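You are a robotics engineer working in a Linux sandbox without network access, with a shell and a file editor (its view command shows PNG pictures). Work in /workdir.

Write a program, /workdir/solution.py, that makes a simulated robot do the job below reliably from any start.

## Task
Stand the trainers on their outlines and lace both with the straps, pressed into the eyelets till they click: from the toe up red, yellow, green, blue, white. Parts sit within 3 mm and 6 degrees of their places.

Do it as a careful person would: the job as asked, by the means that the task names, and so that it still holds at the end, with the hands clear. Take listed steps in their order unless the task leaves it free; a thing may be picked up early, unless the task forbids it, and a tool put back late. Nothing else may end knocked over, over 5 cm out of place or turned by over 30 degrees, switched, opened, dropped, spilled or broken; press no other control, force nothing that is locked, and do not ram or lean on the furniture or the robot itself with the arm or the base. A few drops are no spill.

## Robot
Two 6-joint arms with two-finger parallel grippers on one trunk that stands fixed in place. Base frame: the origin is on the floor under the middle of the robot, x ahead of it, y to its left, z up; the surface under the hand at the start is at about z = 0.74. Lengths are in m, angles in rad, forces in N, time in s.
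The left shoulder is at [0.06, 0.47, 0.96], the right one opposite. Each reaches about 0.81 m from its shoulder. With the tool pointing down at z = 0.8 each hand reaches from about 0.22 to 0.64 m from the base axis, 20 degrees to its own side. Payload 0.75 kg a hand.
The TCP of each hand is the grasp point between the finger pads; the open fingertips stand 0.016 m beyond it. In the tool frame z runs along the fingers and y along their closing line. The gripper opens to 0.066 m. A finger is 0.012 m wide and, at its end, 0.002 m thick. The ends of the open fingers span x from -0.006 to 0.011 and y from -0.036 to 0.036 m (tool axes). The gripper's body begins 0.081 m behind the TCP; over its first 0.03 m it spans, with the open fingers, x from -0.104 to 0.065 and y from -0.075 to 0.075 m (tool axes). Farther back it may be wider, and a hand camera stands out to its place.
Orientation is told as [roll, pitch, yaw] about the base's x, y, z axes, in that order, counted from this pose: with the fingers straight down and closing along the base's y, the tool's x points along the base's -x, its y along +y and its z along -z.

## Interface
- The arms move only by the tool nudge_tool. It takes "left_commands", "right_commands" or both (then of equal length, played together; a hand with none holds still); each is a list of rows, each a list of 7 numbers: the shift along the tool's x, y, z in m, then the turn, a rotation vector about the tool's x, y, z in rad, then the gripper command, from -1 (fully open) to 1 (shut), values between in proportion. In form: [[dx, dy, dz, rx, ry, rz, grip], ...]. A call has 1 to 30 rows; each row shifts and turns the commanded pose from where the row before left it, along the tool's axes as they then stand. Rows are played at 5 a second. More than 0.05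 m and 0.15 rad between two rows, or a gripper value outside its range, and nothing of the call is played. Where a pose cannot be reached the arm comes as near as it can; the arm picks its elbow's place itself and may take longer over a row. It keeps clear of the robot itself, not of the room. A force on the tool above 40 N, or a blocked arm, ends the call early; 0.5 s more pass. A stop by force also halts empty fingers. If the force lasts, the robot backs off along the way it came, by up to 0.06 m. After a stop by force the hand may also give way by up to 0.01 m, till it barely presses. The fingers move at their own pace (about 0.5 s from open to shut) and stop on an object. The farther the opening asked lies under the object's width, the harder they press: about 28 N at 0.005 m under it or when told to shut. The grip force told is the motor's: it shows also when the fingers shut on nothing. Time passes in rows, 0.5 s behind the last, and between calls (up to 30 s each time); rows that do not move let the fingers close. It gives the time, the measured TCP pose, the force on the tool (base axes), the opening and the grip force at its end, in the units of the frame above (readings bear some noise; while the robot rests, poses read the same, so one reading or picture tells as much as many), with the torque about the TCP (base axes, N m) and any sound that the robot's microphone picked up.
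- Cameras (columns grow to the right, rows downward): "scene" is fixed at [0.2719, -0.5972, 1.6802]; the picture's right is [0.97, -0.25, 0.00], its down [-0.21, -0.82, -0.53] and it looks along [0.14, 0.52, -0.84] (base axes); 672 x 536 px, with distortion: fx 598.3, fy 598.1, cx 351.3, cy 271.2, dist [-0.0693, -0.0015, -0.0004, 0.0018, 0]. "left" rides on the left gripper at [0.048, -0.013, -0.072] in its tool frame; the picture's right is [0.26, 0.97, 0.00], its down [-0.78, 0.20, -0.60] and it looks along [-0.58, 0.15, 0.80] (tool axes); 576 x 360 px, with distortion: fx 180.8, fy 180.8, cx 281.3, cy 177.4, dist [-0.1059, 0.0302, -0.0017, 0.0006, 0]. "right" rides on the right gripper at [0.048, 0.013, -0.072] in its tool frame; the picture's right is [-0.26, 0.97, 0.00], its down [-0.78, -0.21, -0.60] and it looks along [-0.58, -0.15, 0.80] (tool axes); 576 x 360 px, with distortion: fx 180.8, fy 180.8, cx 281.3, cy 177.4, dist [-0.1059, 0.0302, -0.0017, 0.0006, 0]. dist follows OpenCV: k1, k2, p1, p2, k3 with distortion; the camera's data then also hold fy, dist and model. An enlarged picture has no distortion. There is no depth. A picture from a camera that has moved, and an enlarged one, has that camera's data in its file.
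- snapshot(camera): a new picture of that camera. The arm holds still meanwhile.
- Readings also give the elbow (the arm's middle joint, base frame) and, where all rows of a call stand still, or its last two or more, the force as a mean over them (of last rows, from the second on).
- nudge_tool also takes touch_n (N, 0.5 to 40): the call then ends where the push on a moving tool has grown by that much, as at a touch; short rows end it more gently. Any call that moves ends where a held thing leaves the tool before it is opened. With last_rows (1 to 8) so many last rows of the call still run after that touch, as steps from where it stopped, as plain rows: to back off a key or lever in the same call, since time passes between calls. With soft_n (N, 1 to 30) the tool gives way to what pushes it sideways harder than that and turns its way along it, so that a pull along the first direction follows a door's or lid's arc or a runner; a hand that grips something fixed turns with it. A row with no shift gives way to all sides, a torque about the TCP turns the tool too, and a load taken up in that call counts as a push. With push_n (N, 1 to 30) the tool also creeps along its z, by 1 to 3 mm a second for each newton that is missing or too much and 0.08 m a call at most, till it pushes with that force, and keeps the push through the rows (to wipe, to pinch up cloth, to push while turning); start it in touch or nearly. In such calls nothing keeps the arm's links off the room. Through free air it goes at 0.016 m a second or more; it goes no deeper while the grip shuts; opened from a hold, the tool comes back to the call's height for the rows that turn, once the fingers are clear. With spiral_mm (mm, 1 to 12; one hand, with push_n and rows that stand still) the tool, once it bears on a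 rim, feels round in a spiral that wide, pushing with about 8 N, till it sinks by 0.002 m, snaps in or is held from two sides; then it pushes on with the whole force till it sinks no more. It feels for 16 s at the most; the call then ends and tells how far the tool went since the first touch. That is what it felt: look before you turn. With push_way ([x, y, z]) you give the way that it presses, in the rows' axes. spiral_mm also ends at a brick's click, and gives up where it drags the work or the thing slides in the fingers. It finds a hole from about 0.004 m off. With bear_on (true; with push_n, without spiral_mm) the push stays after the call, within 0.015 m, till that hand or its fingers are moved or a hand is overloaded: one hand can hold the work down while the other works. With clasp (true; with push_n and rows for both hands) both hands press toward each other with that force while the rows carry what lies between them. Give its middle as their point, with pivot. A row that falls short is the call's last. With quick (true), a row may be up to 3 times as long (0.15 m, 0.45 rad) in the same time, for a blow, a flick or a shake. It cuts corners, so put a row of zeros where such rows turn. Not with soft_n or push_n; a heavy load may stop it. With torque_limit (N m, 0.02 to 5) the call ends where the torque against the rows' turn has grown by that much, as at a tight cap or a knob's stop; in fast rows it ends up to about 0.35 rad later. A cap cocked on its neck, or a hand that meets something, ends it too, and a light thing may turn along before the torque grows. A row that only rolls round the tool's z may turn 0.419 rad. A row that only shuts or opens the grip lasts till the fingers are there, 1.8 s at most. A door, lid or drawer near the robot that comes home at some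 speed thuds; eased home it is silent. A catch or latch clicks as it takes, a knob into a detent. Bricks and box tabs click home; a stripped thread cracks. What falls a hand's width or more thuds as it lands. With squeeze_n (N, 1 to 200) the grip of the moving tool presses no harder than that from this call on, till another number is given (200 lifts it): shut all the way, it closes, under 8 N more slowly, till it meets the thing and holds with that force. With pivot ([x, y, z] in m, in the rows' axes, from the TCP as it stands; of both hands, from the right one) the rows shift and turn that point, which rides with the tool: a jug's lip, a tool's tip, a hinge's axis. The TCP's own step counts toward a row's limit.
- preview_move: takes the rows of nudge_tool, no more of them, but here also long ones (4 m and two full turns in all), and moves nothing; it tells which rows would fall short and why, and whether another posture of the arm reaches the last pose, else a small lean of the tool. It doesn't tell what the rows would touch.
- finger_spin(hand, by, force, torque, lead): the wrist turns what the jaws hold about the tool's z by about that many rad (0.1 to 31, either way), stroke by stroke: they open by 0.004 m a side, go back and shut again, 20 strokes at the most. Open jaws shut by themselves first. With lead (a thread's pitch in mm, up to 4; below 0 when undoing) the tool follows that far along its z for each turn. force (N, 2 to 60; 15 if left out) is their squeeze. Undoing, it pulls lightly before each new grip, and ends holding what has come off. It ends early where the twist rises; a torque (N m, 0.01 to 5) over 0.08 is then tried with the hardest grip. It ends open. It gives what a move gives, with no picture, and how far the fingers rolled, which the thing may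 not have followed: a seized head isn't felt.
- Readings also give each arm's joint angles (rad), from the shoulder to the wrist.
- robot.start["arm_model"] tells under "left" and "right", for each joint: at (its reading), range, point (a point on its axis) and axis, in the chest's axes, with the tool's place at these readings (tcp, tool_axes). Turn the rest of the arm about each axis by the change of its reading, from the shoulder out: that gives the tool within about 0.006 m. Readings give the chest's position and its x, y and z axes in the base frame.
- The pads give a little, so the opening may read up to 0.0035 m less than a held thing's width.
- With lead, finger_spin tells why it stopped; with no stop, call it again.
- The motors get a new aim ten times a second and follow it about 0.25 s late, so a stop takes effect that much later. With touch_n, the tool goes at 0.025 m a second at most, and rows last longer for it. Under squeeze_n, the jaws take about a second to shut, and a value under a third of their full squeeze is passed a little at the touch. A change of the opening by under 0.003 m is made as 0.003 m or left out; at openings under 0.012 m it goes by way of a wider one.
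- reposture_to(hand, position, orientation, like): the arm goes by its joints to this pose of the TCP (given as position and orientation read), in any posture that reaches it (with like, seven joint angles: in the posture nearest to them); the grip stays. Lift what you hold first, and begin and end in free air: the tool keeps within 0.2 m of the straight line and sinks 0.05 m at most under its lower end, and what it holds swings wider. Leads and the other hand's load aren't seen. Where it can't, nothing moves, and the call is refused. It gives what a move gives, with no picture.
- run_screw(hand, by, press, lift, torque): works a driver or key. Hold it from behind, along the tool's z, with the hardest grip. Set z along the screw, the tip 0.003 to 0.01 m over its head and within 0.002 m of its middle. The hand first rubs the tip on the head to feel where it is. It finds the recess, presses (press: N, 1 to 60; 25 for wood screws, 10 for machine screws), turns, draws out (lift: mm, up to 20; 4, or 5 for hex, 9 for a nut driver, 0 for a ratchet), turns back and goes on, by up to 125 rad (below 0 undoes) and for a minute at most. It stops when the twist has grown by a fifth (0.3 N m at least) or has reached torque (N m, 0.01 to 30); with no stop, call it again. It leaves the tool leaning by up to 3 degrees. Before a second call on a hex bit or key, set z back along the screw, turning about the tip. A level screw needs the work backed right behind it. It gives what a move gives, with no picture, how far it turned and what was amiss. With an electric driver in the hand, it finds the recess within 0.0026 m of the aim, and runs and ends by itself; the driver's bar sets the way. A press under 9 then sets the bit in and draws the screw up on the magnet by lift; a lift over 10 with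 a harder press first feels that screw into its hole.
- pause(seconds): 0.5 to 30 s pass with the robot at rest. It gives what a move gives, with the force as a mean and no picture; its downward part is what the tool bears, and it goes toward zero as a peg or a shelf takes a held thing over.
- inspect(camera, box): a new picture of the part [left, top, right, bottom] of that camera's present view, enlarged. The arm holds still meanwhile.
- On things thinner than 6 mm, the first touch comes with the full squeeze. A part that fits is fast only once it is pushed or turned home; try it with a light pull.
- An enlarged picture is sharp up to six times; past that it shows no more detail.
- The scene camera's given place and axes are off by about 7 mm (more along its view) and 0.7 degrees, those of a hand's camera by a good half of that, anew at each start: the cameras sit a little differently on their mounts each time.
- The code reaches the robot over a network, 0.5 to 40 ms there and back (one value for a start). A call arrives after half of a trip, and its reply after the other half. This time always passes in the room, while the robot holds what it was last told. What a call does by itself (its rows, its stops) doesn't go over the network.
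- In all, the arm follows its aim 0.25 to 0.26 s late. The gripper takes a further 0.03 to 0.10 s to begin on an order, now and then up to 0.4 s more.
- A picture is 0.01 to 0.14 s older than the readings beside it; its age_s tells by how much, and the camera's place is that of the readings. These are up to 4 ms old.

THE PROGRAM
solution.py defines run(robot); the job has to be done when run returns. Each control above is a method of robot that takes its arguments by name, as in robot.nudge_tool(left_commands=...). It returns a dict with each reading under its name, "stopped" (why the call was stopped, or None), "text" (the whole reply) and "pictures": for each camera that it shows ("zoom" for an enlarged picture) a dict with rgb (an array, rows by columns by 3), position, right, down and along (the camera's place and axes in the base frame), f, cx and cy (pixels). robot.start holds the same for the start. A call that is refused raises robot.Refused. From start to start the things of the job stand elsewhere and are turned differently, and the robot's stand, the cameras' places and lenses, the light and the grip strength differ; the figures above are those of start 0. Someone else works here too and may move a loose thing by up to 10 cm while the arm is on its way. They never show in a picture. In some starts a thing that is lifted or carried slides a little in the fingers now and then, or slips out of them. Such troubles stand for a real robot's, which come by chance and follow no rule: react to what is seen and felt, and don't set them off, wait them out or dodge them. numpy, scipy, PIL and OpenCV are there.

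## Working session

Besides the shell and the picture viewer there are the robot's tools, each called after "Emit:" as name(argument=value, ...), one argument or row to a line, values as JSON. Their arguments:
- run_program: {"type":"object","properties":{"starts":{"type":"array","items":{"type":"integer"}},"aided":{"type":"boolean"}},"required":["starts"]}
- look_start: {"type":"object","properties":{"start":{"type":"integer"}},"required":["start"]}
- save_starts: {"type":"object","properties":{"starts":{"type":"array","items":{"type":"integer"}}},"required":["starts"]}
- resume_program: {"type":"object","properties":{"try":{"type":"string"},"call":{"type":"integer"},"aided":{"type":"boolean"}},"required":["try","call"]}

Start 0 reads:
t: 0.0
left_position: [0.3472, 0.0685, 0.9697]
left_orientation: [0.012, 0.007, 0.0]
left_contact_force: [-0.5, 0.5, -0.1]
left_moment: [-0.03, -0.02, 0.0]
left_gripper_width: 0.066
left_finger_force: 0.1
left_joint angles: [0.951, 0.506, 0.0, 1.145, -0.002, 1.506, 0.949]
left_elbow: [0.175, 0.309, 1.1941]
right_position: [0.3709, -0.2611, 1.0183]
right_orientation: [-0.007, 0.009, 0.002]
right_contact_force: [-0.1, -0.1, -0.5]
right_moment: [0.07, -0.04, 0.01]
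right_gripper_width: 0.066
right_finger_force: 0.0
right_joint angles: [0.592, 0.065, 0.0, 1.632, -0.002, 1.457, 0.59]
right_elbow: [0.1262, -0.4259, 1.2549]
chest position: [-0.0001, 0.0001, 0.96]
chest axes: [[1.0, 0.0, 0.0], [0.0, 1.0, 0.0], [0.0, 0.0, 1.0]]
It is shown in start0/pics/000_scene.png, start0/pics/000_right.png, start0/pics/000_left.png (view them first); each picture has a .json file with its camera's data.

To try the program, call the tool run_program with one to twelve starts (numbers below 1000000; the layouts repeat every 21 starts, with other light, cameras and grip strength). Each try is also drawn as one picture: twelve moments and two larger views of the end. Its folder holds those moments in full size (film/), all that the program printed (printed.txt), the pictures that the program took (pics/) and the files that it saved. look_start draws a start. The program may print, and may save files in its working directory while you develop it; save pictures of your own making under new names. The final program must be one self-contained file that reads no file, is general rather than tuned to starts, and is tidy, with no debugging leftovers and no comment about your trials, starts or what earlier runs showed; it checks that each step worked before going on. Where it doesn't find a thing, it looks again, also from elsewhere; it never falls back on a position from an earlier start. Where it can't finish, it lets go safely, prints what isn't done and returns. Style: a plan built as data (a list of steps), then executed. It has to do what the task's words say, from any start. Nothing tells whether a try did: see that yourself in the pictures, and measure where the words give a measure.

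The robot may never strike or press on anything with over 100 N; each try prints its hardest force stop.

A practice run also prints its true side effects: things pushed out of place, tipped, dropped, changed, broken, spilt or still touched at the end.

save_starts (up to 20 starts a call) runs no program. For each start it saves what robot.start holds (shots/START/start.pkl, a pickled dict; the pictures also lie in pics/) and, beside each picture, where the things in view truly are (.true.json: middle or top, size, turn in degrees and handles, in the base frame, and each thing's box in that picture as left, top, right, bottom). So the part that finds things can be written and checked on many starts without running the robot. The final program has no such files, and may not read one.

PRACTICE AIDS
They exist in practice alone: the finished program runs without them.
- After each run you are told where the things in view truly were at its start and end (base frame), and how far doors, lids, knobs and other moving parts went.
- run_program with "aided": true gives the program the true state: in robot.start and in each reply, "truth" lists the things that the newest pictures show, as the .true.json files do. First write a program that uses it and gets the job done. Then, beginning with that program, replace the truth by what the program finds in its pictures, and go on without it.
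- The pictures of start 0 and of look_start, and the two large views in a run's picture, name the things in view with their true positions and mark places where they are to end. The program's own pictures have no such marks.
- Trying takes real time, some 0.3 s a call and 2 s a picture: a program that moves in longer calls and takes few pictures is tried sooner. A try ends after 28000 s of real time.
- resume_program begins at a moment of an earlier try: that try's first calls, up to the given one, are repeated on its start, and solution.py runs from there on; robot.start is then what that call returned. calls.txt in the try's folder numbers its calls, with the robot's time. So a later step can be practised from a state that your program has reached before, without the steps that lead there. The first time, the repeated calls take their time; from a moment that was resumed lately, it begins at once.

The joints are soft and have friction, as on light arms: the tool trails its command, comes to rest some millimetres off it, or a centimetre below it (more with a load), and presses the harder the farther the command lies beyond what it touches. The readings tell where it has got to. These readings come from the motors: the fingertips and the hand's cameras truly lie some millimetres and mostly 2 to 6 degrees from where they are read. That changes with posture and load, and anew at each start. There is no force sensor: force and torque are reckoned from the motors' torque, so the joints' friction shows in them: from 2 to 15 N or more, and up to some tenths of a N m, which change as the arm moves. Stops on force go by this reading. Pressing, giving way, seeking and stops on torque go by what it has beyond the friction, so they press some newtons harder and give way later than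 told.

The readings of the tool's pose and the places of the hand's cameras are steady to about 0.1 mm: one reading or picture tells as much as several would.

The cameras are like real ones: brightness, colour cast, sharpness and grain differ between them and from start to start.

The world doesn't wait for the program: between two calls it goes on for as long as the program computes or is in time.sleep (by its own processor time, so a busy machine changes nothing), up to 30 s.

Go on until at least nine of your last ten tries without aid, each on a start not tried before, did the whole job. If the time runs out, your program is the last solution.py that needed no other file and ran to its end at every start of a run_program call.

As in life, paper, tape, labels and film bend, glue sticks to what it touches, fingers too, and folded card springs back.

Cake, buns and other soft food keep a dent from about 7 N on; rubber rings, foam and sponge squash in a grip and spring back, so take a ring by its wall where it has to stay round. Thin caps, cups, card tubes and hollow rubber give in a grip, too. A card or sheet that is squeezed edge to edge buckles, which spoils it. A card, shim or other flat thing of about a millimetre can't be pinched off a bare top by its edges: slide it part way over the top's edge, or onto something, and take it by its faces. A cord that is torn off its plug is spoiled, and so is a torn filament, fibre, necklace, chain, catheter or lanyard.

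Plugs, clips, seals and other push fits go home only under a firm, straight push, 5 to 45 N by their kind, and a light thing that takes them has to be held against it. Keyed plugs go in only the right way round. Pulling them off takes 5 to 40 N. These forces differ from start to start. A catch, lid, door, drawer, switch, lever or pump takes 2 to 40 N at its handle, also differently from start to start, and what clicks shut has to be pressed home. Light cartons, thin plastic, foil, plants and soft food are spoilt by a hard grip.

```bash
cd /workdir; ls -laR . | head -50; cat start0/pics/*.json; nproc; free -g
```

```text
.:
total 16
drwxr-xr-x  4 agent agent 4096 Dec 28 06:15 .
drwxr-xr-x 22 root  root  4096 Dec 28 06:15 ..
drwxr-xr-x  2 agent agent 4096 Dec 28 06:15 pics
drwxr-xr-x  3 agent agent 4096 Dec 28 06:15 start0

./pics:
total 8
drwxr-xr-x 2 agent agent 4096 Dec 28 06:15 .
drwxr-xr-x 4 agent agent 4096 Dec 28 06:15 ..

./start0:
total 12
drwxr-xr-x 3 agent agent 4096 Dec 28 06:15 .
drwxr-xr-x 4 agent agent 4096 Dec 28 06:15 ..
drwxr-xr-x 2 agent agent 4096 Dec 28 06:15 pics

./start0/pics:
total 1176
drwxr-xr-x 2 agent agent   4096 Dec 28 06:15 .
drwxr-xr-x 3 agent agent   4096 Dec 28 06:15 ..
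-rw-r--r-- 1 agent agent    276 Jan  1  1970 000_left.json
-rw-r--r-- 1 agent agent 330073 Jan  1  1970 000_left.png
-rw-r--r-- 1 agent agent    279 Jan  1  1970 000_right.json
-rw-r--r-- 1 agent agent 331156 Jan  1  1970 000_right.png
-rw-r--r-- 1 agent agent    278 Jan  1  1970 000_scene.json
-rw-r--r-- 1 agent agent 520078 Jan  1  1970 000_scene.png
{"position": [0.2987, 0.055, 1.0431], "right": [-0.2549, 0.9668, 0.0135], "down": [0.7795, 0.1973, 0.5946], "along": [0.5722, 0.1621, -0.8039], "f": 180.8, "cx": 281.3, "cy": 177.4, "fy": 180.8, "dist": [-0.1059, 0.0302, -0.0017, 0.0006, 0], "model": "radial", "age_s": 0.099}{"position": [0.3236, -0.2461, 1.0915], "right": [0.2547, 0.967, -0.0098], "down": [0.7802, -0.1996, 0.5929], "along": [0.5713, -0.1586, -0.8053], "f": 180.8, "cx": 281.3, "cy": 177.4, "fy": 180.8, "dist": [-0.1059, 0.0302, -0.0017, 0.0006, 0], "model": "radial", "age_s": 0.087}{"position": [0.2719, -0.5972, 1.6802], "right": [0.9674, -0.2531, 0.0], "down": [-0.2139, -0.8175, -0.5347], "along": [0.1353, 0.5173, -0.845], "f": 598.3, "cx": 351.3, "cy": 271.2, "fy": 598.1, "dist": [-0.0693, -0.0015, -0.0004, 0.0018, 0], "model": "radial", "age_s": 0.086}2
               total        used        free      shared  buff/cache   available
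Mem:               3           0           3           0           0           3
Swap:              0           0           0
```

View /workdir/start0/pics/000_scene.png

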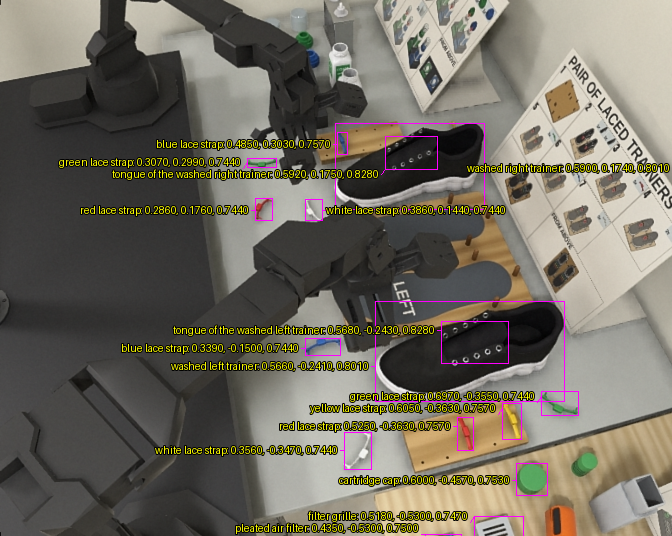

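View /workdir/start0/pics/000_right.png

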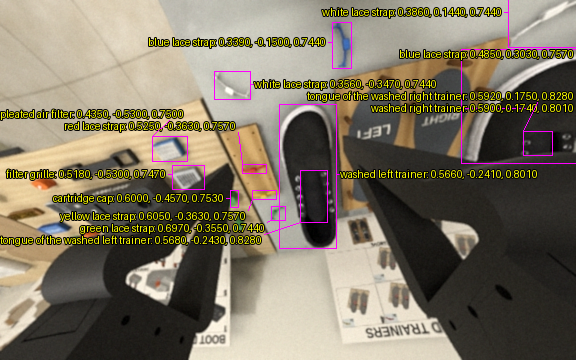

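View /workdir/start0/pics/000_left.png

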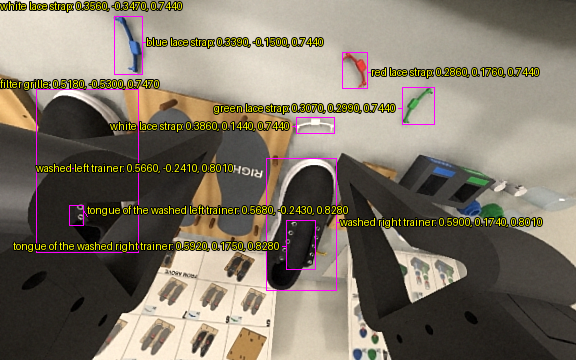

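Emit:
save_starts(
  starts=[0,1,2,3,4,5,6,7,8,9,10,11,12,13,14,15,16,17,18,19],
)

```text
shots/0: start.pkl, pics/000_scene.true.json, pics/000_right.true.json, pics/000_left.true.json
shots/1: start.pkl, pics/000_scene.true.json, pics/000_right.true.json, pics/000_left.true.json
shots/2: start.pkl, pics/000_scene.true.json, pics/000_right.true.json, pics/000_left.true.json
shots/3: start.pkl, pics/000_scene.true.json, pics/000_right.true.json, pics/000_left.true.json
shots/4: start.pkl, pics/000_scene.true.json, pics/000_right.true.json, pics/000_left.true.json
shots/5: start.pkl, pics/000_scene.true.json, pics/000_right.true.json, pics/000_left.true.json
shots/6: start.pkl, pics/000_scene.true.json, pics/000_right.true.json, pics/000_left.true.json
shots/7: start.pkl, pics/000_scene.true.json, pics/000_right.true.json, pics/000_left.true.json
shots/8: start.pkl, pics/000_scene.true.json, pics/000_right.true.json, pics/000_left.true.json
shots/9: start.pkl, pics/000_scene.true.json, pics/000_right.true.json, pics/000_left.true.json
shots/10: start.pkl, pics/000_scene.true.json, pics/000_right.true.json, pics/000_left.true.json
shots/11: start.pkl, pics/000_scene.true.json, pics/000_right.true.json, pics/000_left.true.json
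shots/12: start.pkl, pics/000_scene.true.json, pics/000_right.true.json, pics/000_left.true.json
shots/13: start.pkl, pics/000_scene.true.json, pics/000_right.true.json, pics/000_left.true.json
shots/14: start.pkl, pics/000_scene.true.json, pics/000_right.true.json, pics/000_left.true.json
shots/15: start.pkl, pics/000_scene.true.json, pics/000_right.true.json, pics/000_left.true.json
shots/16: start.pkl, pics/000_scene.true.json, pics/000_right.true.json, pics/000_left.true.json
shots/17: start.pkl, pics/000_scene.true.json, pics/000_right.true.json, pics/000_left.true.json
shots/18: start.pkl, pics/000_scene.true.json, pics/000_right.true.json, pics/000_left.true.json
shots/19: start.pkl, pics/000_scene.true.json, pics/000_right.true.json, pics/000_left.true.json
```

Emit:
look_start(
  start=1,
)

```text
t: 0.0
left_position: [0.2844, 0.0563, 1.0591]
left_orientation: [0.011, 0.007, 0.0]
left_contact_force: [-0.3, -1.3, 0.1]
left_moment: [0.02, 0.06, 0.0]
left_gripper_width: 0.0659
left_finger_force: 0.1
left_joint angles: [1.073, 0.422, 0.0, 0.984, 0.002, 1.749, 1.072]
left_elbow: [0.1451, 0.314, 1.2092]
right_position: [0.3624, -0.2543, 1.0675]
right_orientation: [-0.009, 0.009, 0.001]
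right_contact_force: [0.5, -0.3, -1.5]
right_moment: [0.04, -0.07, 0.0]
right_gripper_width: 0.0659
right_finger_force: 0.0
right_joint angles: [0.62, 0.049, 0.0, 1.487, -0.002, 1.618, 0.618]
right_elbow: [0.1199, -0.4271, 1.257]
chest position: [0.0, 0.0, 0.9601]
chest axes: [[1.0, 0.0, 0.0], [0.0, 1.0, 0.0], [0.0, 0.0, 1.0]]
pictures: runs/002_start1/pics/000_scene.png, runs/002_start1/pics/000_right.png, runs/002_start1/pics/000_left.png
```

```bash
cd /workdir; ls -R shots/0 runs; python3 -c "
import json
d=json.load(open('shots/0/pics/000_scene.true.json'))
for t in (d if isinstance(d,list) else d.items()): print(t)
"; python3 -c "
import pickle
d=pickle.load(open('shots/0/start.pkl','rb'))
for k,v in d.items():
    if k=='pictures':
        for c,p in v.items(): print(c,{a:(b if a!='rgb' else b.shape) for a,b in p.items()})
    else: print(k,repr(v))
"; python3 -V; pip list 2>/dev/null
```

```text
runs:
002_start1

runs/002_start1:
pics

runs/002_start1/pics:
000_left.json
000_left.png
000_right.json
000_right.png
000_scene.json
000_scene.png

shots/0:
pics
start.pkl

shots/0/pics:
000_left.json
000_left.png
000_left.true.json
000_right.json
000_right.png
000_right.true.json
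000_scene.json
000_scene.png
000_scene.true.json
('time_s', 0.0)
('things', [{'name': 'washed left trainer', 'centre': [0.566, -0.241, 0.801], 'size': [0.112, 0.305, 0.122], 'yaw': 89.0, 'tilt': 0, 'foot_top_z': [0.74, 0.862], 'box': [375, 301, 564, 401]}, {'name': 'washed right trainer', 'centre': [0.59, 0.174, 0.801], 'size': [0.112, 0.305, 0.122], 'yaw': 87.0, 'tilt': 0, 'foot_top_z': [0.74, 0.862], 'box': [335, 123, 484, 209]}, {'name': 'red lace strap', 'centre': [0.525, -0.363, 0.757], 'size': [0.056, 0.009, 0.024], 'yaw': -90.0, 'tilt': 0, 'foot_top_z': [0.745, 0.769], 'box': [457, 417, 473, 450]}, {'name': 'yellow lace strap', 'centre': [0.605, -0.363, 0.757], 'size': [0.061, 0.009, 0.024], 'yaw': -90.0, 'tilt': 0, 'foot_top_z': [0.745, 0.769], 'box': [502, 403, 521, 439]}, {'name': 'green lace strap', 'centre': [0.697, -0.355, 0.744], 'size': [0.063, 0.009, 0.024], 'yaw': -44.0, 'tilt': 90, 'foot_top_z': [0.74, 0.749], 'box': [541, 391, 578, 415]}, {'name': 'blue lace strap', 'centre': [0.339, -0.15, 0.744], 'size': [0.064, 0.009, 0.024], 'yaw': -175.0, 'tilt': 90, 'foot_top_z': [0.74, 0.749], 'box': [305, 338, 340, 355]}, {'name': 'white lace strap', 'centre': [0.356, -0.347, 0.744], 'size': [0.067, 0.009, 0.024], 'yaw': 43.0, 'tilt': 90, 'foot_top_z': [0.74, 0.749], 'box': [344, 432, 371, 469]}, {'name': 'red lace strap', 'centre': [0.286, 0.176, 0.744], 'size': [0.056, 0.009, 0.024], 'yaw': -124.0, 'tilt': 90, 'foot_top_z': [0.74, 0.749], 'box': [255, 198, 272, 220]}, {'name': 'green lace strap', 'centre': [0.307, 0.299, 0.744], 'size': [0.063, 0.009, 0.024], 'yaw': -9.0, 'tilt': 90, 'foot_top_z': [0.74, 0.749], 'box': [247, 158, 276, 167]}, {'name': 'blue lace strap', 'centre': [0.485, 0.303, 0.757], 'size': [0.064, 0.009, 0.024], 'yaw': -90.0, 'tilt': 0, 'foot_top_z':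 [0.745, 0.769], 'box': [337, 132, 347, 154]}, {'name': 'white lace strap', 'centre': [0.386, 0.144, 0.744], 'size': [0.067, 0.009, 0.024], 'yaw': -74.0, 'tilt': 90, 'foot_top_z': [0.74, 0.749], 'box': [305, 199, 322, 220]}, {'name': 'tongue of the washed left trainer', 'centre': [0.568, -0.243, 0.828], 'handles': [[0.614, -0.244, 0.858]], 'moves': 'turns', 'axis': [-0.01, -1.0, 0.0], 'pivot': [0.517, -0.243, 0.804], 'now': -0.0, 'shut_open': [0.0, 50.0], 'box': [441, 321, 508, 363]}, {'name': 'tongue of the washed right trainer', 'centre': [0.592, 0.175, 0.828], 'handles': [[0.638, 0.173, 0.858]], 'moves': 'turns', 'axis': [-0.06, -1.0, 0.0], 'pivot': [0.542, 0.179, 0.804], 'now': -0.0, 'shut_open': [0.0, 50.0], 'box': [385, 136, 437, 169]}, {'name': 'pleated air filter', 'centre': [0.435, -0.53, 0.75], 'size': [0.056, 0.042, 0.02], 'yaw': -90.0, 'tilt': 0, 'foot_top_z': [0.74, 0.76], 'box': [425, 534, 461, 560]}, {'name': 'cartridge cap', 'centre': [0.6, -0.457, 0.753], 'size': [0.042, 0.042, 0.027], 'yaw': -90.0, 'tilt': 0, 'foot_top_z': [0.74, 0.767], 'box': [516, 463, 547, 495]}, {'name': 'filter grille', 'centre': [0.518, -0.53, 0.747], 'size': [0.065, 0.051, 0.015], 'yaw': -90.0, 'tilt': 0, 'foot_top_z': [0.74, 0.755], 'box': [474, 516, 523, 560]}])
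stopped None
text 't: 0.0\nleft_position: [0.3472, 0.0685, 0.9697]\nleft_orientation: [0.012, 0.007, 0.0]\nleft_contact_force: [-0.5, 0.5, -0.1]\nleft_moment: [-0.03, -0.02, 0.0]\nleft_gripper_width: 0.066\nleft_finger_force: 0.1\nleft_joint angles: [0.951, 0.506, 0.0, 1.145, -0.002, 1.506, 0.949]\nleft_elbow: [0.175, 0.309, 1.1941]\nright_position: [0.3709, -0.2611, 1.0183]\nright_orientation: [-0.007, 0.009, 0.002]\nright_contact_force: [-0.1, -0.1, -0.5]\nright_moment: [0.07, -0.04, 0.01]\nright_gripper_width: 0.066\nright_finger_force: 0.0\nright_joint angles: [0.592, 0.065, 0.0, 1.632, -0.002, 1.457, 0.59]\nright_elbow: [0.1262, -0.4259, 1.2549]\nchest position: [-0.0001, 0.0001, 0.96]\nchest axes: [[1.0, 0.0, 0.0], [0.0, 1.0, 0.0], [0.0, 0.0, 1.0]]'
t 0.0
left_position [0.3472, 0.0685, 0.9697]
left_orientation [0.012, 0.007, 0.0]
left_contact_force [-0.5, 0.5, -0.1]
left_moment [-0.03, -0.02, 0.0]
left_gripper_width 0.066
left_finger_force 0.1
left_joint angles [0.951, 0.506, 0.0, 1.145, -0.002, 1.506, 0.949]
left_elbow [0.175, 0.309, 1.1941]
right_position [0.3709, -0.2611, 1.0183]
right_orientation [-0.007, 0.009, 0.002]
right_contact_force [-0.1, -0.1, -0.5]
right_moment [0.07, -0.04, 0.01]
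right_gripper_width 0.066
right_finger_force 0.0
right_joint angles [0.592, 0.065, 0.0, 1.632, -0.002, 1.457, 0.59]
right_elbow [0.1262, -0.4259, 1.2549]
chest position [-0.0001, 0.0001, 0.96]
chest axes [[1.0, 0.0, 0.0], [0.0, 1.0, 0.0], [0.0, 0.0, 1.0]]
scene {'position': array([ 0.2719, -0.5972,  1.6802]), 'right': array([ 0.9674, -0.2531,  0.    ]), 'down': array([-0.2139, -0.8175, -0.5347]), 'along': array([ 0.1353,  0.5173, -0.845 ]), 'f': 598.3, 'cx': 351.3, 'cy': 271.2, 'fy': 598.1, 'dist': array([-0.0693, -0.0015, -0.0004,  0.0018,  0.    ]), 'model': 'radial', 'age_s': 0.086, 'rgb': (536, 672, 3)}
right {'position': array([ 0.3236, -0.2461,  1.0915]), 'right': array([ 0.2547,  0.967 , -0.0098]), 'down': array([ 0.7802, -0.1996,  0.5929]), 'along': array([ 0.5713, -0.1586, -0.8053]), 'f': 180.8, 'cx': 281.3, 'cy': 177.4, 'fy': 180.8, 'dist': array([-0.1059,  0.0302, -0.0017,  0.0006,  0.    ]), 'model': 'radial', 'age_s': 0.087, 'rgb': (360, 576, 3)}
left {'position': array([0.2987, 0.055 , 1.0431]), 'right': array([-0.2549,  0.9668,  0.0135]), 'down': array([0.7795, 0.1973, 0.5946]), 'along': array([ 0.5722,  0.1621, -0.8039]), 'f': 180.8, 'cx': 281.3, 'cy': 177.4, 'fy': 180.8, 'dist': array([-0.1059,  0.0302, -0.0017,  0.0006,  0.    ]), 'model': 'radial', 'age_s': 0.099, 'rgb': (360, 576, 3)}
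arm_model {'left': {'at': [0.95033, 0.50597, 0.0, 1.14511, -0.00122, 1.5057, 0.94911], 'range': [[-3.05433, 3.05433], [-1.81514, 1.22173], [0.0, 0.0], [0.03491, 3.10669], [-3.05433, 3.05433], [-1.8326, 2.19911], [-3.05433, 3.05433]], 'point': [[0.06, 0.47, -0.048], [0.06, 0.47, 0.0], [0.06, 0.47, 0.0], [0.1748, 0.3093, 0.2336], [0.2907, 0.1471, 0.2175], [0.3487, 0.066, 0.2095], [0.3478, 0.0674, 0.1048]], 'axis': [[0.0, 0.0, -1.0], [0.8136, 0.5814, 0.0], [0.0, 0.0, 0.0], [0.8136, 0.5814, 0.0], [-0.5795, 0.811, 0.0802], [0.8137, 0.5813, 0.0012], [0.0078, -0.013, 0.9999]], 'slides': [False, False, False, False, False, False, False], 'tcp': [0.3472, 0.0686, 0.0098], 'tool_axes': [[-1.0, 0.0006, 0.007], [0.0007, 0.9999, 0.013], [-0.007, 0.013, -0.9999]]}, 'right': {'at': [0.59254, 0.06528, 0.0, 1.63101, -0.00087, 1.45648, 0.5901], 'range': [[-3.05433, 3.05433], [-1.81514, 1.22173], [0.0, 0.0], [0.03491, 3.10669], [-3.05433, 3.05433], [-1.8326, 2.19911], [-3.05433, 3.05433]], 'point': [[0.06, -0.47, -0.0481], [0.06, -0.47, 0.0], [0.06, -0.47, 0.0], [0.1255, -0.4259, 0.2955], [0.2901, -0.3151, 0.2704], [0.3724, -0.2597, 0.2579], [0.3715, -0.2604, 0.1532]], 'axis': [[0.0, 0.0, 1.0], [-0.5584, 0.8296, 0.0], [0.0, 0.0, 0.0], [-0.5584, 0.8296, 0.0], [0.823, 0.554, -0.1252], [-0.5585, 0.8295, -0.0009], [-0.0088, -0.0071, -0.9999]], 'slides': [False, False, False, False, False, False, False], 'tcp': [0.3708, -0.2611, 0.0582], 'tool_axes': [[-1.0, -0.0016, 0.008], [-0.0017, 1.0, -0.0071], [-0.008, -0.0071, -0.9999]]}}
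Python 3.13.15
```

View /workdir/runs/002_start1/pics/000_scene.png

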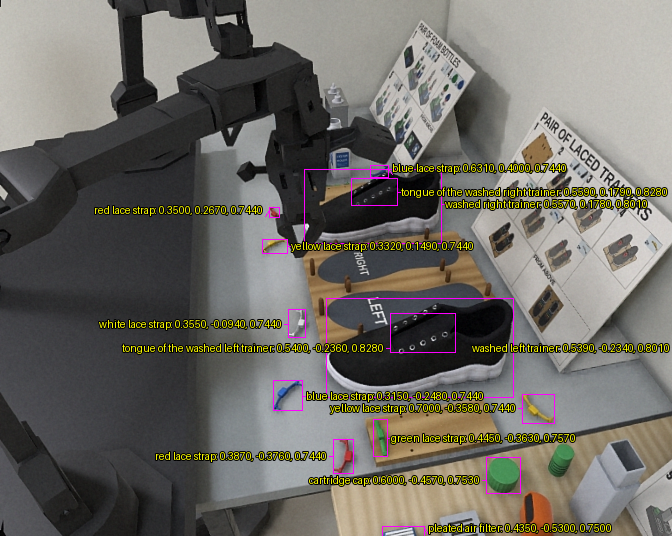

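```bash
cd /workdir; mkdir -p tmp; cat > tmp/survey.py <<'E'
import json,pickle,numpy as np,cv2
ims=[]
for s in range(20):
    d=pickle.load(open(f'shots/{s}/start.pkl','rb'))
    th={}
    for c in ['scene','left','right']:
        for t in json.load(open(f'shots/{s}/pics/000_{c}.true.json'))['things']:
            th[(t['name'],tuple(t['centre']))]=t
    print('START',s,'cam',d['pictures']['scene']['position'],d['pictures']['scene']['f'],d['left_position'],d['right_position'],d['chest position'], d['arm_model']['left']['point'][1])
    for t in th.values():
        if 'strap' in t['name'] or t['name'].startswith('washed'): print('   ',t['name'],t['centre'],t.get('size'),t.get('yaw'),t.get('tilt'))
        elif 'tongue' in t['name']: print('      ',t['name'],t['now'])
    ims.append(d['pictures']['scene']['rgb'])
for k in range(0,20,4):
    cv2.imwrite(f'tmp/sv{k//4}.png',np.vstack([np.hstack(ims[k:k+2]),np.hstack(ims[k+2:k+4])])[...,::-1])
E
python3 tmp/survey.py | head -330; python3 -c "import scipy,cv2,numpy;print(scipy.__version__,cv2.__version__,numpy.__version__)"
```

```text
START 0 cam [ 0.2719 -0.5972  1.6802] 598.3 [0.3472, 0.0685, 0.9697] [0.3709, -0.2611, 1.0183] [-0.0001, 0.0001, 0.96] [0.06, 0.47, 0.0]
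    washed left trainer [0.566, -0.241, 0.801] [0.112, 0.305, 0.122] 89.0 0
    washed right trainer [0.59, 0.174, 0.801] [0.112, 0.305, 0.122] 87.0 0
    red lace strap [0.525, -0.363, 0.757] [0.056, 0.009, 0.024] -90.0 0
    yellow lace strap [0.605, -0.363, 0.757] [0.061, 0.009, 0.024] -90.0 0
    green lace strap [0.697, -0.355, 0.744] [0.063, 0.009, 0.024] -44.0 90
    blue lace strap [0.339, -0.15, 0.744] [0.064, 0.009, 0.024] -175.0 90
    white lace strap [0.356, -0.347, 0.744] [0.067, 0.009, 0.024] 43.0 90
    red lace strap [0.286, 0.176, 0.744] [0.056, 0.009, 0.024] -124.0 90
    green lace strap [0.307, 0.299, 0.744] [0.063, 0.009, 0.024] -9.0 90
    blue lace strap [0.485, 0.303, 0.757] [0.064, 0.009, 0.024] -90.0 0
    white lace strap [0.386, 0.144, 0.744] [0.067, 0.009, 0.024] -74.0 90
       tongue of the washed left trainer -0.0
       tongue of the washed right trainer -0.0
START 1 cam [ 0.3268 -0.7859  1.4647] 546.1 [0.2844, 0.0563, 1.0591] [0.3624, -0.2543, 1.0675] [0.0, 0.0, 0.9601] [0.06, 0.47, 0.0]
    washed left trainer [0.539, -0.234, 0.801] [0.112, 0.305, 0.122] 87.0 0
    washed right trainer [0.557, 0.178, 0.801] [0.112, 0.305, 0.122] 85.0 0
    red lace strap [0.387, -0.376, 0.744] [0.056, 0.009, 0.024] 69.0 90
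    yellow lace strap [0.7, -0.358, 0.744] [0.061, 0.009, 0.024] -69.0 90
    green lace strap [0.445, -0.363, 0.757] [0.063, 0.009, 0.024] -90.0 0
    blue lace strap [0.315, -0.248, 0.744] [0.064, 0.009, 0.024] -134.0 90
    white lace strap [0.355, -0.094, 0.744] [0.067, 0.009, 0.024] 69.0 90
    red lace strap [0.35, 0.267, 0.744] [0.056, 0.009, 0.024] -56.0 90
    yellow lace strap [0.332, 0.149, 0.744] [0.061, 0.009, 0.024] -149.0 90
    green lace strap [0.509, 0.356, 0.744] [0.063, 0.009, 0.024] -2.0 90
    blue lace strap [0.631, 0.4, 0.744] [0.064, 0.009, 0.024] 39.0 90
    white lace strap [0.663, 0.298, 0.744] [0.067, 0.009, 0.024] -22.0 90
       tongue of the washed left trainer -0.0
       tongue of the washed right trainer -0.0
START 2 cam [ 0.032  -1.0746  2.1639] 696.4 [0.3508, 0.0438, 0.9689] [0.3595, -0.2902, 1.013] [0.0, 0.0, 0.9601] [0.06, 0.47, 0.0]
    washed left trainer [0.563, -0.229, 0.801] [0.112, 0.305, 0.122] 88.0 0
    washed right trainer [0.571, 0.183, 0.801] [0.112, 0.305, 0.122] 86.0 0
    red lace strap [0.525, -0.363, 0.757] [0.056, 0.009, 0.024] -90.0 0
    yellow lace strap [0.305, -0.323, 0.744] [0.061, 0.009, 0.024] 94.0 90
    green lace strap [0.332, -0.224, 0.744] [0.063, 0.009, 0.024] 4.0 90
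    blue lace strap [0.409, -0.352, 0.744] [0.064, 0.009, 0.024] -72.0 90
    white lace strap [0.33, -0.103, 0.744] [0.067, 0.009, 0.024] -147.0 90
    red lace strap [0.675, 0.315, 0.744] [0.056, 0.009, 0.024] -158.0 90
    yellow lace strap [0.355, 0.176, 0.744] [0.061, 0.009, 0.024] 80.0 90
    green lace strap [0.3, 0.144, 0.744] [0.063, 0.009, 0.024] 111.0 90
    blue lace strap [0.621, 0.392, 0.744] [0.064, 0.009, 0.024] 143.0 90
    white lace strap [0.274, 0.024, 0.744] [0.067, 0.009, 0.024] -78.0 90
       tongue of the washed left trainer -0.0
       tongue of the washed right trainer -0.0
START 3 cam [ 0.171  -0.7316  1.9589] 692.7 [0.353, 0.0252, 0.9696] [0.4605, -0.3142, 1.0124] [-0.0001, -0.0001, 0.96] [0.06, 0.47, 0.0]
    washed left trainer [0.524, -0.239, 0.801] [0.112, 0.305, 0.122] 90.0 0
    washed right trainer [0.557, 0.175, 0.801] [0.112, 0.305, 0.122] 89.0 0
    red lace strap [0.525, -0.363, 0.757] [0.056, 0.009, 0.024] -90.0 0
    yellow lace strap [0.605, -0.363, 0.757] [0.061, 0.009, 0.024] -90.0 0
    green lace strap [0.445, -0.363, 0.757] [0.063, 0.009, 0.024] -90.0 0
    blue lace strap [0.754, -0.291, 0.744] [0.064, 0.009, 0.024] -87.0 90
    white lace strap [0.354, -0.347, 0.744] [0.067, 0.009, 0.024] 105.0 90
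    red lace strap [0.669, 0.289, 0.744] [0.056, 0.009, 0.024] 88.0 90
    yellow lace strap [0.394, 0.285, 0.744] [0.061, 0.009, 0.024] 110.0 90
    green lace strap [0.605, 0.303, 0.757] [0.063, 0.009, 0.024] -90.0 0
    blue lace strap [0.323, 0.226, 0.744] [0.064, 0.009, 0.024] -124.0 90
    white lace strap [0.632, 0.399, 0.744] [0.067, 0.009, 0.024] 156.0 90
       tongue of the washed left trainer -0.0
       tongue of the washed right trainer -0.0
START 4 cam [-0.2153  0.6445  1.9831] 696.4 [0.3513, 0.0398, 1.0129] [0.3862, -0.3149, 1.0305] [0.0, -0.0001, 0.9601] [0.06, 0.47, 0.0]
    washed left trainer [0.56, -0.246, 0.801] [0.112, 0.305, 0.122] 90.0 0
    washed right trainer [0.573, 0.187, 0.801] [0.112, 0.305, 0.122] 93.0 0
    red lace strap [0.427, -0.386, 0.757] [0.056, 0.009, 0.024] -22.0 0
    yellow lace strap [0.282, -0.165, 0.744] [0.061, 0.009, 0.024] 78.0 90
    green lace strap [0.282, -0.275, 0.744] [0.063, 0.009, 0.024] 24.0 90
    blue lace strap [0.723, -0.373, 0.744] [0.064, 0.009, 0.024] 47.0 90
    white lace strap [0.41, -0.334, 0.744] [0.067, 0.009, 0.024] 51.0 90
    red lace strap [0.339, 0.174, 0.744] [0.056, 0.009, 0.024] 175.0 90
    yellow lace strap [0.363, 0.299, 0.744] [0.061, 0.009, 0.024] 125.0 90
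    green lace strap [0.605, 0.303, 0.757] [0.063, 0.009, 0.024] -90.0 0
    blue lace strap [0.728, 0.288, 0.744] [0.064, 0.009, 0.024] -9.0 90
    white lace strap [0.621, 0.401, 0.744] [0.067, 0.009, 0.024] -100.0 90
       tongue of the washed left trainer -0.0
       tongue of the washed right trainer -0.0
START 5 cam [-0.1065 -1.0182  2.0824] 696.4 [0.285, 0.0532, 1.041] [0.4617, -0.3675, 1.0054] [0.0, -0.0001, 0.9601] [0.06, 0.47, 0.0]
    washed left trainer [0.592, -0.227, 0.801] [0.112, 0.305, 0.122] 90.0 0
    washed right trainer [0.588, 0.183, 0.801] [0.112, 0.305, 0.122] 90.0 0
    red lace strap [0.68, -0.34, 0.744] [0.056, 0.009, 0.024] -115.0 90
    yellow lace strap [0.605, -0.363, 0.757] [0.061, 0.009, 0.024] -90.0 0
    green lace strap [0.385, -0.236, 0.744] [0.063, 0.009, 0.024] -45.0 90
    blue lace strap [0.512, -0.359, 0.758] [0.064, 0.009, 0.024] -96.0 0
    white lace strap [0.485, -0.363, 0.757] [0.067, 0.009, 0.024] -90.0 0
    yellow lace strap [0.388, 0.356, 0.744] [0.061, 0.009, 0.024] -154.0 90
    green lace strap [0.623, 0.379, 0.744] [0.063, 0.009, 0.024] -180.0 90
    blue lace strap [0.352, 0.25, 0.744] [0.064, 0.009, 0.024] 124.0 90
    white lace strap [0.525, 0.303, 0.757] [0.067, 0.009, 0.024] -90.0 0
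       tongue of the washed left trainer -0.0
START 6 cam [ 0.1257 -0.7691  1.4549] 586.4 [0.3376, 0.1061, 1.0032] [0.3146, -0.1634, 1.0644] [-0.0002, -0.0, 0.96] [0.06, 0.47, 0.0]
    washed left trainer [0.581, -0.248, 0.801] [0.112, 0.305, 0.122] 91.0 0
    washed right trainer [0.581, 0.178, 0.801] [0.112, 0.305, 0.122] 85.0 0
    red lace strap [0.258, -0.124, 0.744] [0.056, 0.009, 0.024] -132.0 90
    yellow lace strap [0.74, -0.356, 0.744] [0.061, 0.009, 0.024] -152.0 90
    green lace strap [0.285, -0.295, 0.744] [0.063, 0.009, 0.024] -39.0 90
    blue lace strap [0.378, -0.326, 0.744] [0.064, 0.009, 0.024] 70.0 90
    white lace strap [0.346, -0.167, 0.744] [0.067, 0.009, 0.024] -174.0 90
    red lace strap [0.282, 0.237, 0.744] [0.056, 0.009, 0.024] 53.0 90
    yellow lace strap [0.366, 0.117, 0.744] [0.061, 0.009, 0.024] 78.0 90
    green lace strap [0.608, 0.417, 0.744] [0.063, 0.009, 0.024] -16.0 90
    blue lace strap [0.485, 0.303, 0.757] [0.064, 0.009, 0.024] -90.0 0
    white lace strap [0.525, 0.303, 0.757] [0.067, 0.009, 0.024] -90.0 0
       tongue of the washed right trainer -0.0
       tongue of the washed left trainer -0.0
START 7 cam [0.1629 0.6893 1.5482] 510.1 [0.2781, 0.0844, 1.0697] [0.3129, -0.1662, 1.0591] [0.0001, -0.0, 0.96] [0.06, 0.47, 0.0]
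    washed left trainer [0.571, -0.2, 0.801] [0.112, 0.305, 0.122] 90.0 0
    washed right trainer [0.593, 0.212, 0.801] [0.112, 0.305, 0.122] 88.0 0
    red lace strap [0.353, -0.072, 0.744] [0.056, 0.009, 0.024] -177.0 90
    yellow lace strap [0.363, -0.224, 0.744] [0.061, 0.009, 0.024] -50.0 90
    green lace strap [0.263, -0.179, 0.744] [0.063, 0.009, 0.024] -9.0 90
    blue lace strap [0.248, -0.293, 0.744] [0.064, 0.009, 0.024] -173.0 90
    white lace strap [0.485, -0.313, 0.757] [0.067, 0.009, 0.024] -90.0 0
    red lace strap [0.289, 0.396, 0.744] [0.056, 0.009, 0.024] 164.0 90
    yellow lace strap [0.625, 0.467, 0.744] [0.061, 0.009, 0.024] 6.0 90
    green lace strap [0.737, 0.355, 0.744] [0.063, 0.009, 0.024] -155.0 90
    blue lace strap [0.339, 0.117, 0.744] [0.064, 0.009, 0.024] 165.0 90
    white lace strap [0.525, 0.353, 0.757] [0.067, 0.009, 0.024] -90.0 0
       tongue of the washed left trainer -0.0
       tongue of the washed right trainer -0.0
START 8 cam [0.3212 0.6189 1.6068] 519.7 [0.344, 0.0839, 0.9699] [0.3428, -0.2393, 1.0894] [0.0002, 0.0, 0.9599] [0.06, 0.47, 0.0]
    washed left trainer [0.575, -0.244, 0.801] [0.112, 0.305, 0.122] 93.0 0
    washed right trainer [0.56, 0.186, 0.801] [0.112, 0.305, 0.122] 90.0 0
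    yellow lace strap [0.605, -0.363, 0.757] [0.061, 0.009, 0.024] -90.0 0
    green lace strap [0.445, -0.363, 0.757] [0.063, 0.009, 0.024] -90.0 0
    blue lace strap [0.295, -0.263, 0.744] [0.064, 0.009, 0.024] 7.0 90
    white lace strap [0.332, -0.173, 0.744] [0.067, 0.009, 0.024] 120.0 90
    red lace strap [0.302, 0.11, 0.744] [0.056, 0.009, 0.024] -96.0 90
    yellow lace strap [0.351, 0.099, 0.744] [0.061, 0.009, 0.024] -88.0 90
    green lace strap [0.68, 0.296, 0.744] [0.063, 0.009, 0.024] -154.0 90
    blue lace strap [0.469, 0.275, 0.757] [0.064, 0.009, 0.024] -172.0 0
    white lace strap [0.325, 0.299, 0.744] [0.067, 0.009, 0.024] 130.0 90
       tongue of the washed right trainer -0.0
       tongue of the washed left trainer -0.0
START 9 cam [-0.2122 -0.686   1.7942] 696.4 [0.35, 0.0543, 1.0189] [0.3697, -0.2446, 1.0292] [-0.0, -0.0001, 0.96] [0.06, 0.47, 0.0]
    washed left trainer [0.578, -0.243, 0.801] [0.112, 0.305, 0.122] 91.0 0
    washed right trainer [0.484, 0.175, 0.801] [0.112, 0.305, 0.122] 91.0 0
    red lace strap [0.356, -0.37, 0.744] [0.056, 0.009, 0.024] -39.0 90
    yellow lace strap [0.605, -0.363, 0.757] [0.061, 0.009, 0.024] -90.0 0
    green lace strap [0.412, -0.403, 0.744] [0.063, 0.009, 0.024] -94.0 90
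    blue lace strap [0.565, -0.363, 0.757] [0.064, 0.009, 0.024] -90.0 0
    white lace strap [0.323, -0.008, 0.744] [0.067, 0.009, 0.024] 71.0 90
    red lace strap [0.407, 0.289, 0.744] [0.056, 0.009, 0.024] 72.0 90
    yellow lace strap [0.527, 0.359, 0.744] [0.061, 0.009, 0.024] -11.0 90
    white lace strap [0.302, 0.303, 0.744] [0.067, 0.009, 0.024] 51.0 90
       tongue of the washed right trainer -0.0
       tongue of the washed left trainer -0.0
START 10 cam [ 0.1002 -1.0195  1.7707] 696.4 [0.2863, 0.0451, 1.0612] [0.3906, -0.2686, 1.0628] [0.0, 0.0001, 0.9601] [0.06, 0.47, 0.0]
    washed left trainer [0.601, -0.229, 0.801] [0.112, 0.305, 0.122] 87.0 0
    washed right trainer [0.564, 0.162, 0.801] [0.112, 0.305, 0.122] 86.0 0
    red lace strap [0.28, -0.135, 0.744] [0.056, 0.009, 0.024] 88.0 90
    yellow lace strap [0.281, -0.341, 0.744] [0.061, 0.009, 0.024] -105.0 90
    green lace strap [0.726, -0.369, 0.744] [0.063, 0.009, 0.024] 77.0 90
    blue lace strap [0.565, -0.363, 0.757] [0.064, 0.009, 0.024] -90.0 0
    white lace strap [0.485, -0.363, 0.757] [0.067, 0.009, 0.024] -90.0 0
    red lace strap [0.314, 0.329, 0.744] [0.056, 0.009, 0.024] 154.0 90
    yellow lace strap [0.284, 0.189, 0.744] [0.061, 0.009, 0.024] 77.0 90
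    green lace strap [0.618, 0.358, 0.744] [0.063, 0.009, 0.024] -175.0 90
    blue lace strap [0.351, 0.027, 0.744] [0.064, 0.009, 0.024] -124.0 90
    white lace strap [0.525, 0.303, 0.757] [0.067, 0.009, 0.024] -90.0 0
       tongue of the washed left trainer -0.0
       tongue of the washed right trainer -0.0
START 11 cam [ 0.281  -0.5802  1.6998] 539.7 [0.3478, 0.0634, 0.9701] [0.4028, -0.2944, 1.0642] [0.0001, 0.0001, 0.9598] [0.06, 0.47, 0.0]
    washed left trainer [0.554, -0.229, 0.801] [0.112, 0.305, 0.122] 94.0 0
    washed right trainer [0.573, 0.173, 0.801] [0.112, 0.305, 0.122] 90.0 0
    red lace strap [0.345, -0.16, 0.744] [0.056, 0.009, 0.024] 77.0 90
    yellow lace strap [0.353, -0.24, 0.744] [0.061, 0.009, 0.024] -59.0 90
    green lace strap [0.445, -0.363, 0.757] [0.063, 0.009, 0.024] -90.0 0
    blue lace strap [0.699, -0.344, 0.744] [0.064, 0.009, 0.024] 26.0 90
    white lace strap [0.285, -0.25, 0.744] [0.067, 0.009, 0.024] 90.0 90
    red lace strap [0.632, 0.397, 0.744] [0.056, 0.009, 0.024] -28.0 90
    yellow lace strap [0.3, 0.312, 0.744] [0.061, 0.009, 0.024] -1.0 90
    green lace strap [0.72, 0.305, 0.744] [0.063, 0.009, 0.024] 90.0 90
    blue lace strap [0.247, 0.183, 0.744] [0.064, 0.009, 0.024] 60.0 90
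    white lace strap [0.525, 0.303, 0.757] [0.067, 0.009, 0.024] -90.0 0
       tongue of the washed right trainer -0.0
       tongue of the washed left trainer -0.0
START 12 cam [ 0.1993 -1.0786  1.6018] 696.4 [0.3509, 0.0475, 1.018] [0.3446, -0.3403, 1.0792] [0.0001, 0.0001, 0.96] [0.06, 0.47, 0.0]
    washed left trainer [0.445, -0.228, 0.801] [0.112, 0.305, 0.122] 89.0 0
    washed right trainer [0.596, 0.17, 0.801] [0.112, 0.305, 0.122] 88.0 0
    red lace strap [0.667, -0.349, 0.744] [0.056, 0.009, 0.024] -110.0 90
    yellow lace strap [0.328, -0.353, 0.744] [0.061, 0.009, 0.024] 84.0 90
    green lace strap [0.322, -0.022, 0.744] [0.063, 0.009, 0.024] 117.0 90
    blue lace strap [0.573, -0.32, 0.757] [0.064, 0.009, 0.024] -23.0 0
    white lace strap [0.681, -0.203, 0.744] [0.067, 0.009, 0.024] -100.0 90
    red lace strap [0.565, 0.303, 0.757] [0.056, 0.009, 0.024] -90.0 0
    yellow lace strap [0.697, 0.283, 0.744] [0.061, 0.009, 0.024] 114.0 90
    green lace strap [0.316, 0.133, 0.744] [0.063, 0.009, 0.024] 74.0 90
    blue lace strap [0.485, 0.303, 0.757] [0.064, 0.009, 0.024] -90.0 0
    white lace strap [0.602, 0.416, 0.744] [0.067, 0.009, 0.024] 37.0 90
       tongue of the washed left trainer -0.0
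       tongue of the washed right trainer -0.0
START 13 cam [0.1554 0.6012 1.6452] 554.0 [0.344, 0.0859, 1.0142] [0.3649, -0.2038, 1.0308] [-0.0001, -0.0001, 0.96] [0.06, 0.47, 0.0]
    washed left trainer [0.49, -0.237, 0.801] [0.112, 0.305, 0.122] 92.0 0
    washed right trainer [0.577, 0.185, 0.801] [0.112, 0.305, 0.122] 91.0 0
    red lace strap [0.71, -0.379, 0.744] [0.056, 0.009, 0.024] 106.0 90
    yellow lace strap [0.694, -0.251, 0.744] [0.061, 0.009, 0.024] 13.0 90
    green lace strap [0.445, -0.363, 0.757] [0.063, 0.009, 0.024] -90.0 0
    blue lace strap [0.268, -0.323, 0.744] [0.064, 0.009, 0.024] 149.0 90
    white lace strap [0.363, -0.42, 0.744] [0.067, 0.009, 0.024] -26.0 90
    red lace strap [0.683, 0.286, 0.744] [0.056, 0.009, 0.024] 17.0 90
    yellow lace strap [0.34, 0.289, 0.744] [0.061, 0.009, 0.024] -122.0 90
    green lace strap [0.613, 0.414, 0.744] [0.063, 0.009, 0.024] 143.0 90
    blue lace strap [0.343, 0.122, 0.744] [0.064, 0.009, 0.024] -135.0 90
    white lace strap [0.5, 0.349, 0.755] [0.067, 0.009, 0.024] -30.0 11
       tongue of the washed left trainer -0.0
       tongue of the washed right trainer -0.0
START 14 cam [-0.1533 -1.0504  2.1885] 696.4 [0.3467, 0.0719, 0.9696] [0.3363, -0.2486, 1.102] [0.0001, -0.0001, 0.9601] [0.06, 0.47, 0.0]
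    washed left trainer [0.558, -0.249, 0.801] [0.112, 0.305, 0.122] 88.0 0
    washed right trainer [0.586, 0.191, 0.801] [0.112, 0.305, 0.122] 91.0 0
    red lace strap [0.525, -0.363, 0.757] [0.056, 0.009, 0.024] -90.0 0
    yellow lace strap [0.605, -0.363, 0.757] [0.061, 0.009, 0.024] -90.0 0
    green lace strap [0.487, -0.361, 0.758] [0.063, 0.009, 0.024] 119.0 0
    blue lace strap [0.69, -0.392, 0.744] [0.064, 0.009, 0.024] 66.0 90
    white lace strap [0.334, -0.233, 0.744] [0.067, 0.009, 0.024] 56.0 90
    yellow lace strap [0.267, 0.18, 0.744] [0.061, 0.009, 0.024] 51.0 90
    green lace strap [0.634, 0.395, 0.744] [0.063, 0.009, 0.024] 1.0 90
    blue lace strap [0.332, 0.034, 0.744] [0.064, 0.009, 0.024] -90.0 90
    white lace strap [0.525, 0.303, 0.757] [0.067, 0.009, 0.024] -90.0 0
       tongue of the washed right trainer -0.0
       tongue of the washed left trainer -0.0
START 15 cam [ 0.1621 -0.5213  1.6423] 566.1 [0.348, 0.0649, 0.9693] [0.3902, -0.2459, 1.0496] [0.0001, 0.0, 0.9601] [0.06, 0.47, 0.0]
    washed left trainer [0.577, -0.229, 0.801] [0.112, 0.305, 0.122] 96.0 0
    washed right trainer [0.562, 0.177, 0.801] [0.112, 0.305, 0.122] 90.0 0
    red lace strap [0.754, -0.36, 0.744] [0.056, 0.009, 0.024] -131.0 90
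    yellow lace strap [0.637, -0.358, 0.744] [0.061, 0.009, 0.024] -88.0 90
    green lace strap [0.296, -0.241, 0.744] [0.063, 0.009, 0.024] 141.0 90
    blue lace strap [0.565, -0.363, 0.757] [0.064, 0.009, 0.024] -90.0 0
    white lace strap [0.485, -0.363, 0.757] [0.067, 0.009, 0.024] -90.0 0
    red lace strap [0.593, 0.357, 0.744] [0.056, 0.009, 0.024] -173.0 90
    yellow lace strap [0.281, 0.265, 0.744] [0.061, 0.009, 0.024] -7.0 90
    green lace strap [0.684, 0.317, 0.744] [0.063, 0.009, 0.024] 132.0 90
    blue lace strap [0.319, 0.008, 0.744] [0.064, 0.009, 0.024] 13.0 90
    white lace strap [0.296, 0.189, 0.744] [0.067, 0.009, 0.024] 130.0 90
       tongue of the washed right trainer -0.0
       tongue of the washed left trainer -0.0
START 16 cam [ 0.3315 -0.7749  1.4559] 509.8 [0.351, 0.0473, 0.9697] [0.3825, -0.2376, 0.9996] [-0.0001, -0.0001, 0.96] [0.06, 0.47, 0.0]
    washed left trainer [0.595, -0.239, 0.801] [0.112, 0.305, 0.122] 94.0 0
    washed right trainer [0.583, 0.176, 0.801] [0.112, 0.305, 0.122] 85.0 0
    red lace strap [0.28, -0.306, 0.744] [0.056, 0.009, 0.024] 11.0 90
    yellow lace strap [0.378, -0.243, 0.744] [0.061, 0.009, 0.024] 39.0 90
    green lace strap [0.445, -0.363, 0.757] [0.063, 0.009, 0.024] -90.0 0
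    blue lace strap [0.362, -0.411, 0.744] [0.064, 0.009, 0.024] -86.0 90
    white lace strap [0.689, -0.345, 0.744] [0.067, 0.009, 0.024] -17.0 90
    red lace strap [0.302, 0.028, 0.744] [0.056, 0.009, 0.024] 139.0 90
    blue lace strap [0.628, 0.431, 0.744] [0.064, 0.009, 0.024] -36.0 90
    white lace strap [0.382, 0.134, 0.744] [0.067, 0.009, 0.024] -102.0 90
       tongue of the washed left trainer -0.0
       tongue of the washed right trainer -0.0
START 17 cam [0.0674 0.0131 1.8271] 571.0 [0.3521, 0.0356, 0.969] [0.3362, -0.2488, 1.0764] [-0.0, 0.0001, 0.96] [0.06, 0.47, 0.0]
    washed left trainer [0.58, -0.241, 0.801] [0.112, 0.305, 0.122] 89.0 0
    washed right trainer [0.556, 0.181, 0.801] [0.112, 0.305, 0.122] 91.0 0
    red lace strap [0.337, -0.104, 0.744] [0.056, 0.009, 0.024] 40.0 90
    yellow lace strap [0.649, -0.339, 0.744] [0.061, 0.009, 0.024] 59.0 90
    green lace strap [0.443, -0.339, 0.757] [0.063, 0.009, 0.024] 18.0 1
    blue lace strap [0.565, -0.363, 0.757] [0.064, 0.009, 0.024] -90.0 0
    white lace strap [0.294, -0.277, 0.744] [0.067, 0.009, 0.024] 144.0 90
    red lace strap [0.321, 0.269, 0.744] [0.056, 0.009, 0.024] -137.0 90
    yellow lace strap [0.582, 0.427, 0.744] [0.061, 0.009, 0.024] 94.0 90
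    green lace strap [0.605, 0.303, 0.757] [0.063, 0.009, 0.024] -90.0 0
    blue lace strap [0.324, 0.128, 0.744] [0.064, 0.009, 0.024] 52.0 90
    white lace strap [0.717, 0.291, 0.744] [0.067, 0.009, 0.024] -19.0 90
       tongue of the washed right trainer -0.0
       tongue of the washed left trainer -0.0
START 18 cam [ 0.338  -0.8218  1.4054] 507.9 [0.3439, 0.083, 0.9695] [0.369, -0.1974, 1.0324] [0.0001, -0.0, 0.96] [0.06, 0.47, 0.0]
    washed left trainer [0.568, -0.237, 0.801] [0.112, 0.305, 0.122] 92.0 0
    washed right trainer [0.594, 0.177, 0.801] [0.112, 0.305, 0.122] 96.0 0
    red lace strap [0.279, -0.251, 0.744] [0.056, 0.009, 0.024] -65.0 90
    yellow lace strap [0.696, -0.338, 0.744] [0.061, 0.009, 0.024] 18.0 90
    green lace strap [0.377, -0.248, 0.744] [0.063, 0.009, 0.024] -79.0 90
    blue lace strap [0.445, -0.361, 0.758] [0.064, 0.009, 0.024] -108.0 0
    white lace strap [0.295, -0.332, 0.744] [0.067, 0.009, 0.024] 142.0 90
    red lace strap [0.731, 0.298, 0.744] [0.056, 0.009, 0.024] -63.0 90
    yellow lace strap [0.47, 0.304, 0.758] [0.061, 0.009, 0.024] 76.0 0
    green lace strap [0.615, 0.422, 0.744] [0.063, 0.009, 0.024] -57.0 90
    blue lace strap [0.301, 0.287, 0.744] [0.064, 0.009, 0.024] -145.0 90
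    white lace strap [0.274, 0.208, 0.744] [0.067, 0.009, 0.024] -27.0 90
       tongue of the washed left trainer -0.0
       tongue of the washed right trainer -0.0
START 19 cam [0.1243 0.5418 1.7495] 523.9 [0.3514, 0.0415, 0.9688] [0.3617, -0.2102, 1.0043] [-0.0, -0.0002, 0.9601] [0.06, 0.47, 0.0]
    washed left trainer [0.577, -0.237, 0.801] [0.112, 0.305, 0.122] 90.0 0
    washed right trainer [0.564, 0.175, 0.801] [0.112, 0.305, 0.122] 89.0 0
    red lace strap [0.757, -0.349, 0.744] [0.056, 0.009, 0.024] -101.0 90
    yellow lace strap [0.678, -0.364, 0.744] [0.061, 0.009, 0.024] 156.0 90
    green lace strap [0.377, -0.278, 0.744] [0.063, 0.009, 0.024] -83.0 90
    blue lace strap [0.281, -0.353, 0.744] [0.064, 0.009, 0.024] 84.0 90
    white lace strap [0.262, -0.231, 0.744] [0.067, 0.009, 0.024] 78.0 90
    red lace strap [0.652, 0.376, 0.744] [0.056, 0.009, 0.024] 99.0 90
    yellow lace strap [0.353, 0.249, 0.744] [0.061, 0.009, 0.024] -51.0 90
    green lace strap [0.605, 0.303, 0.757] [0.063, 0.009, 0.024] -90.0 0
    blue lace strap [0.333, 0.348, 0.744] [0.064, 0.009, 0.024] -79.0 90
    white lace strap [0.562, 0.367, 0.744] [0.067, 0.009, 0.024] 165.0 90
       tongue of the washed left trainer -0.0
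       tongue of the washed right trainer -0.0
1.16.1 4.12.0 2.3.5
```

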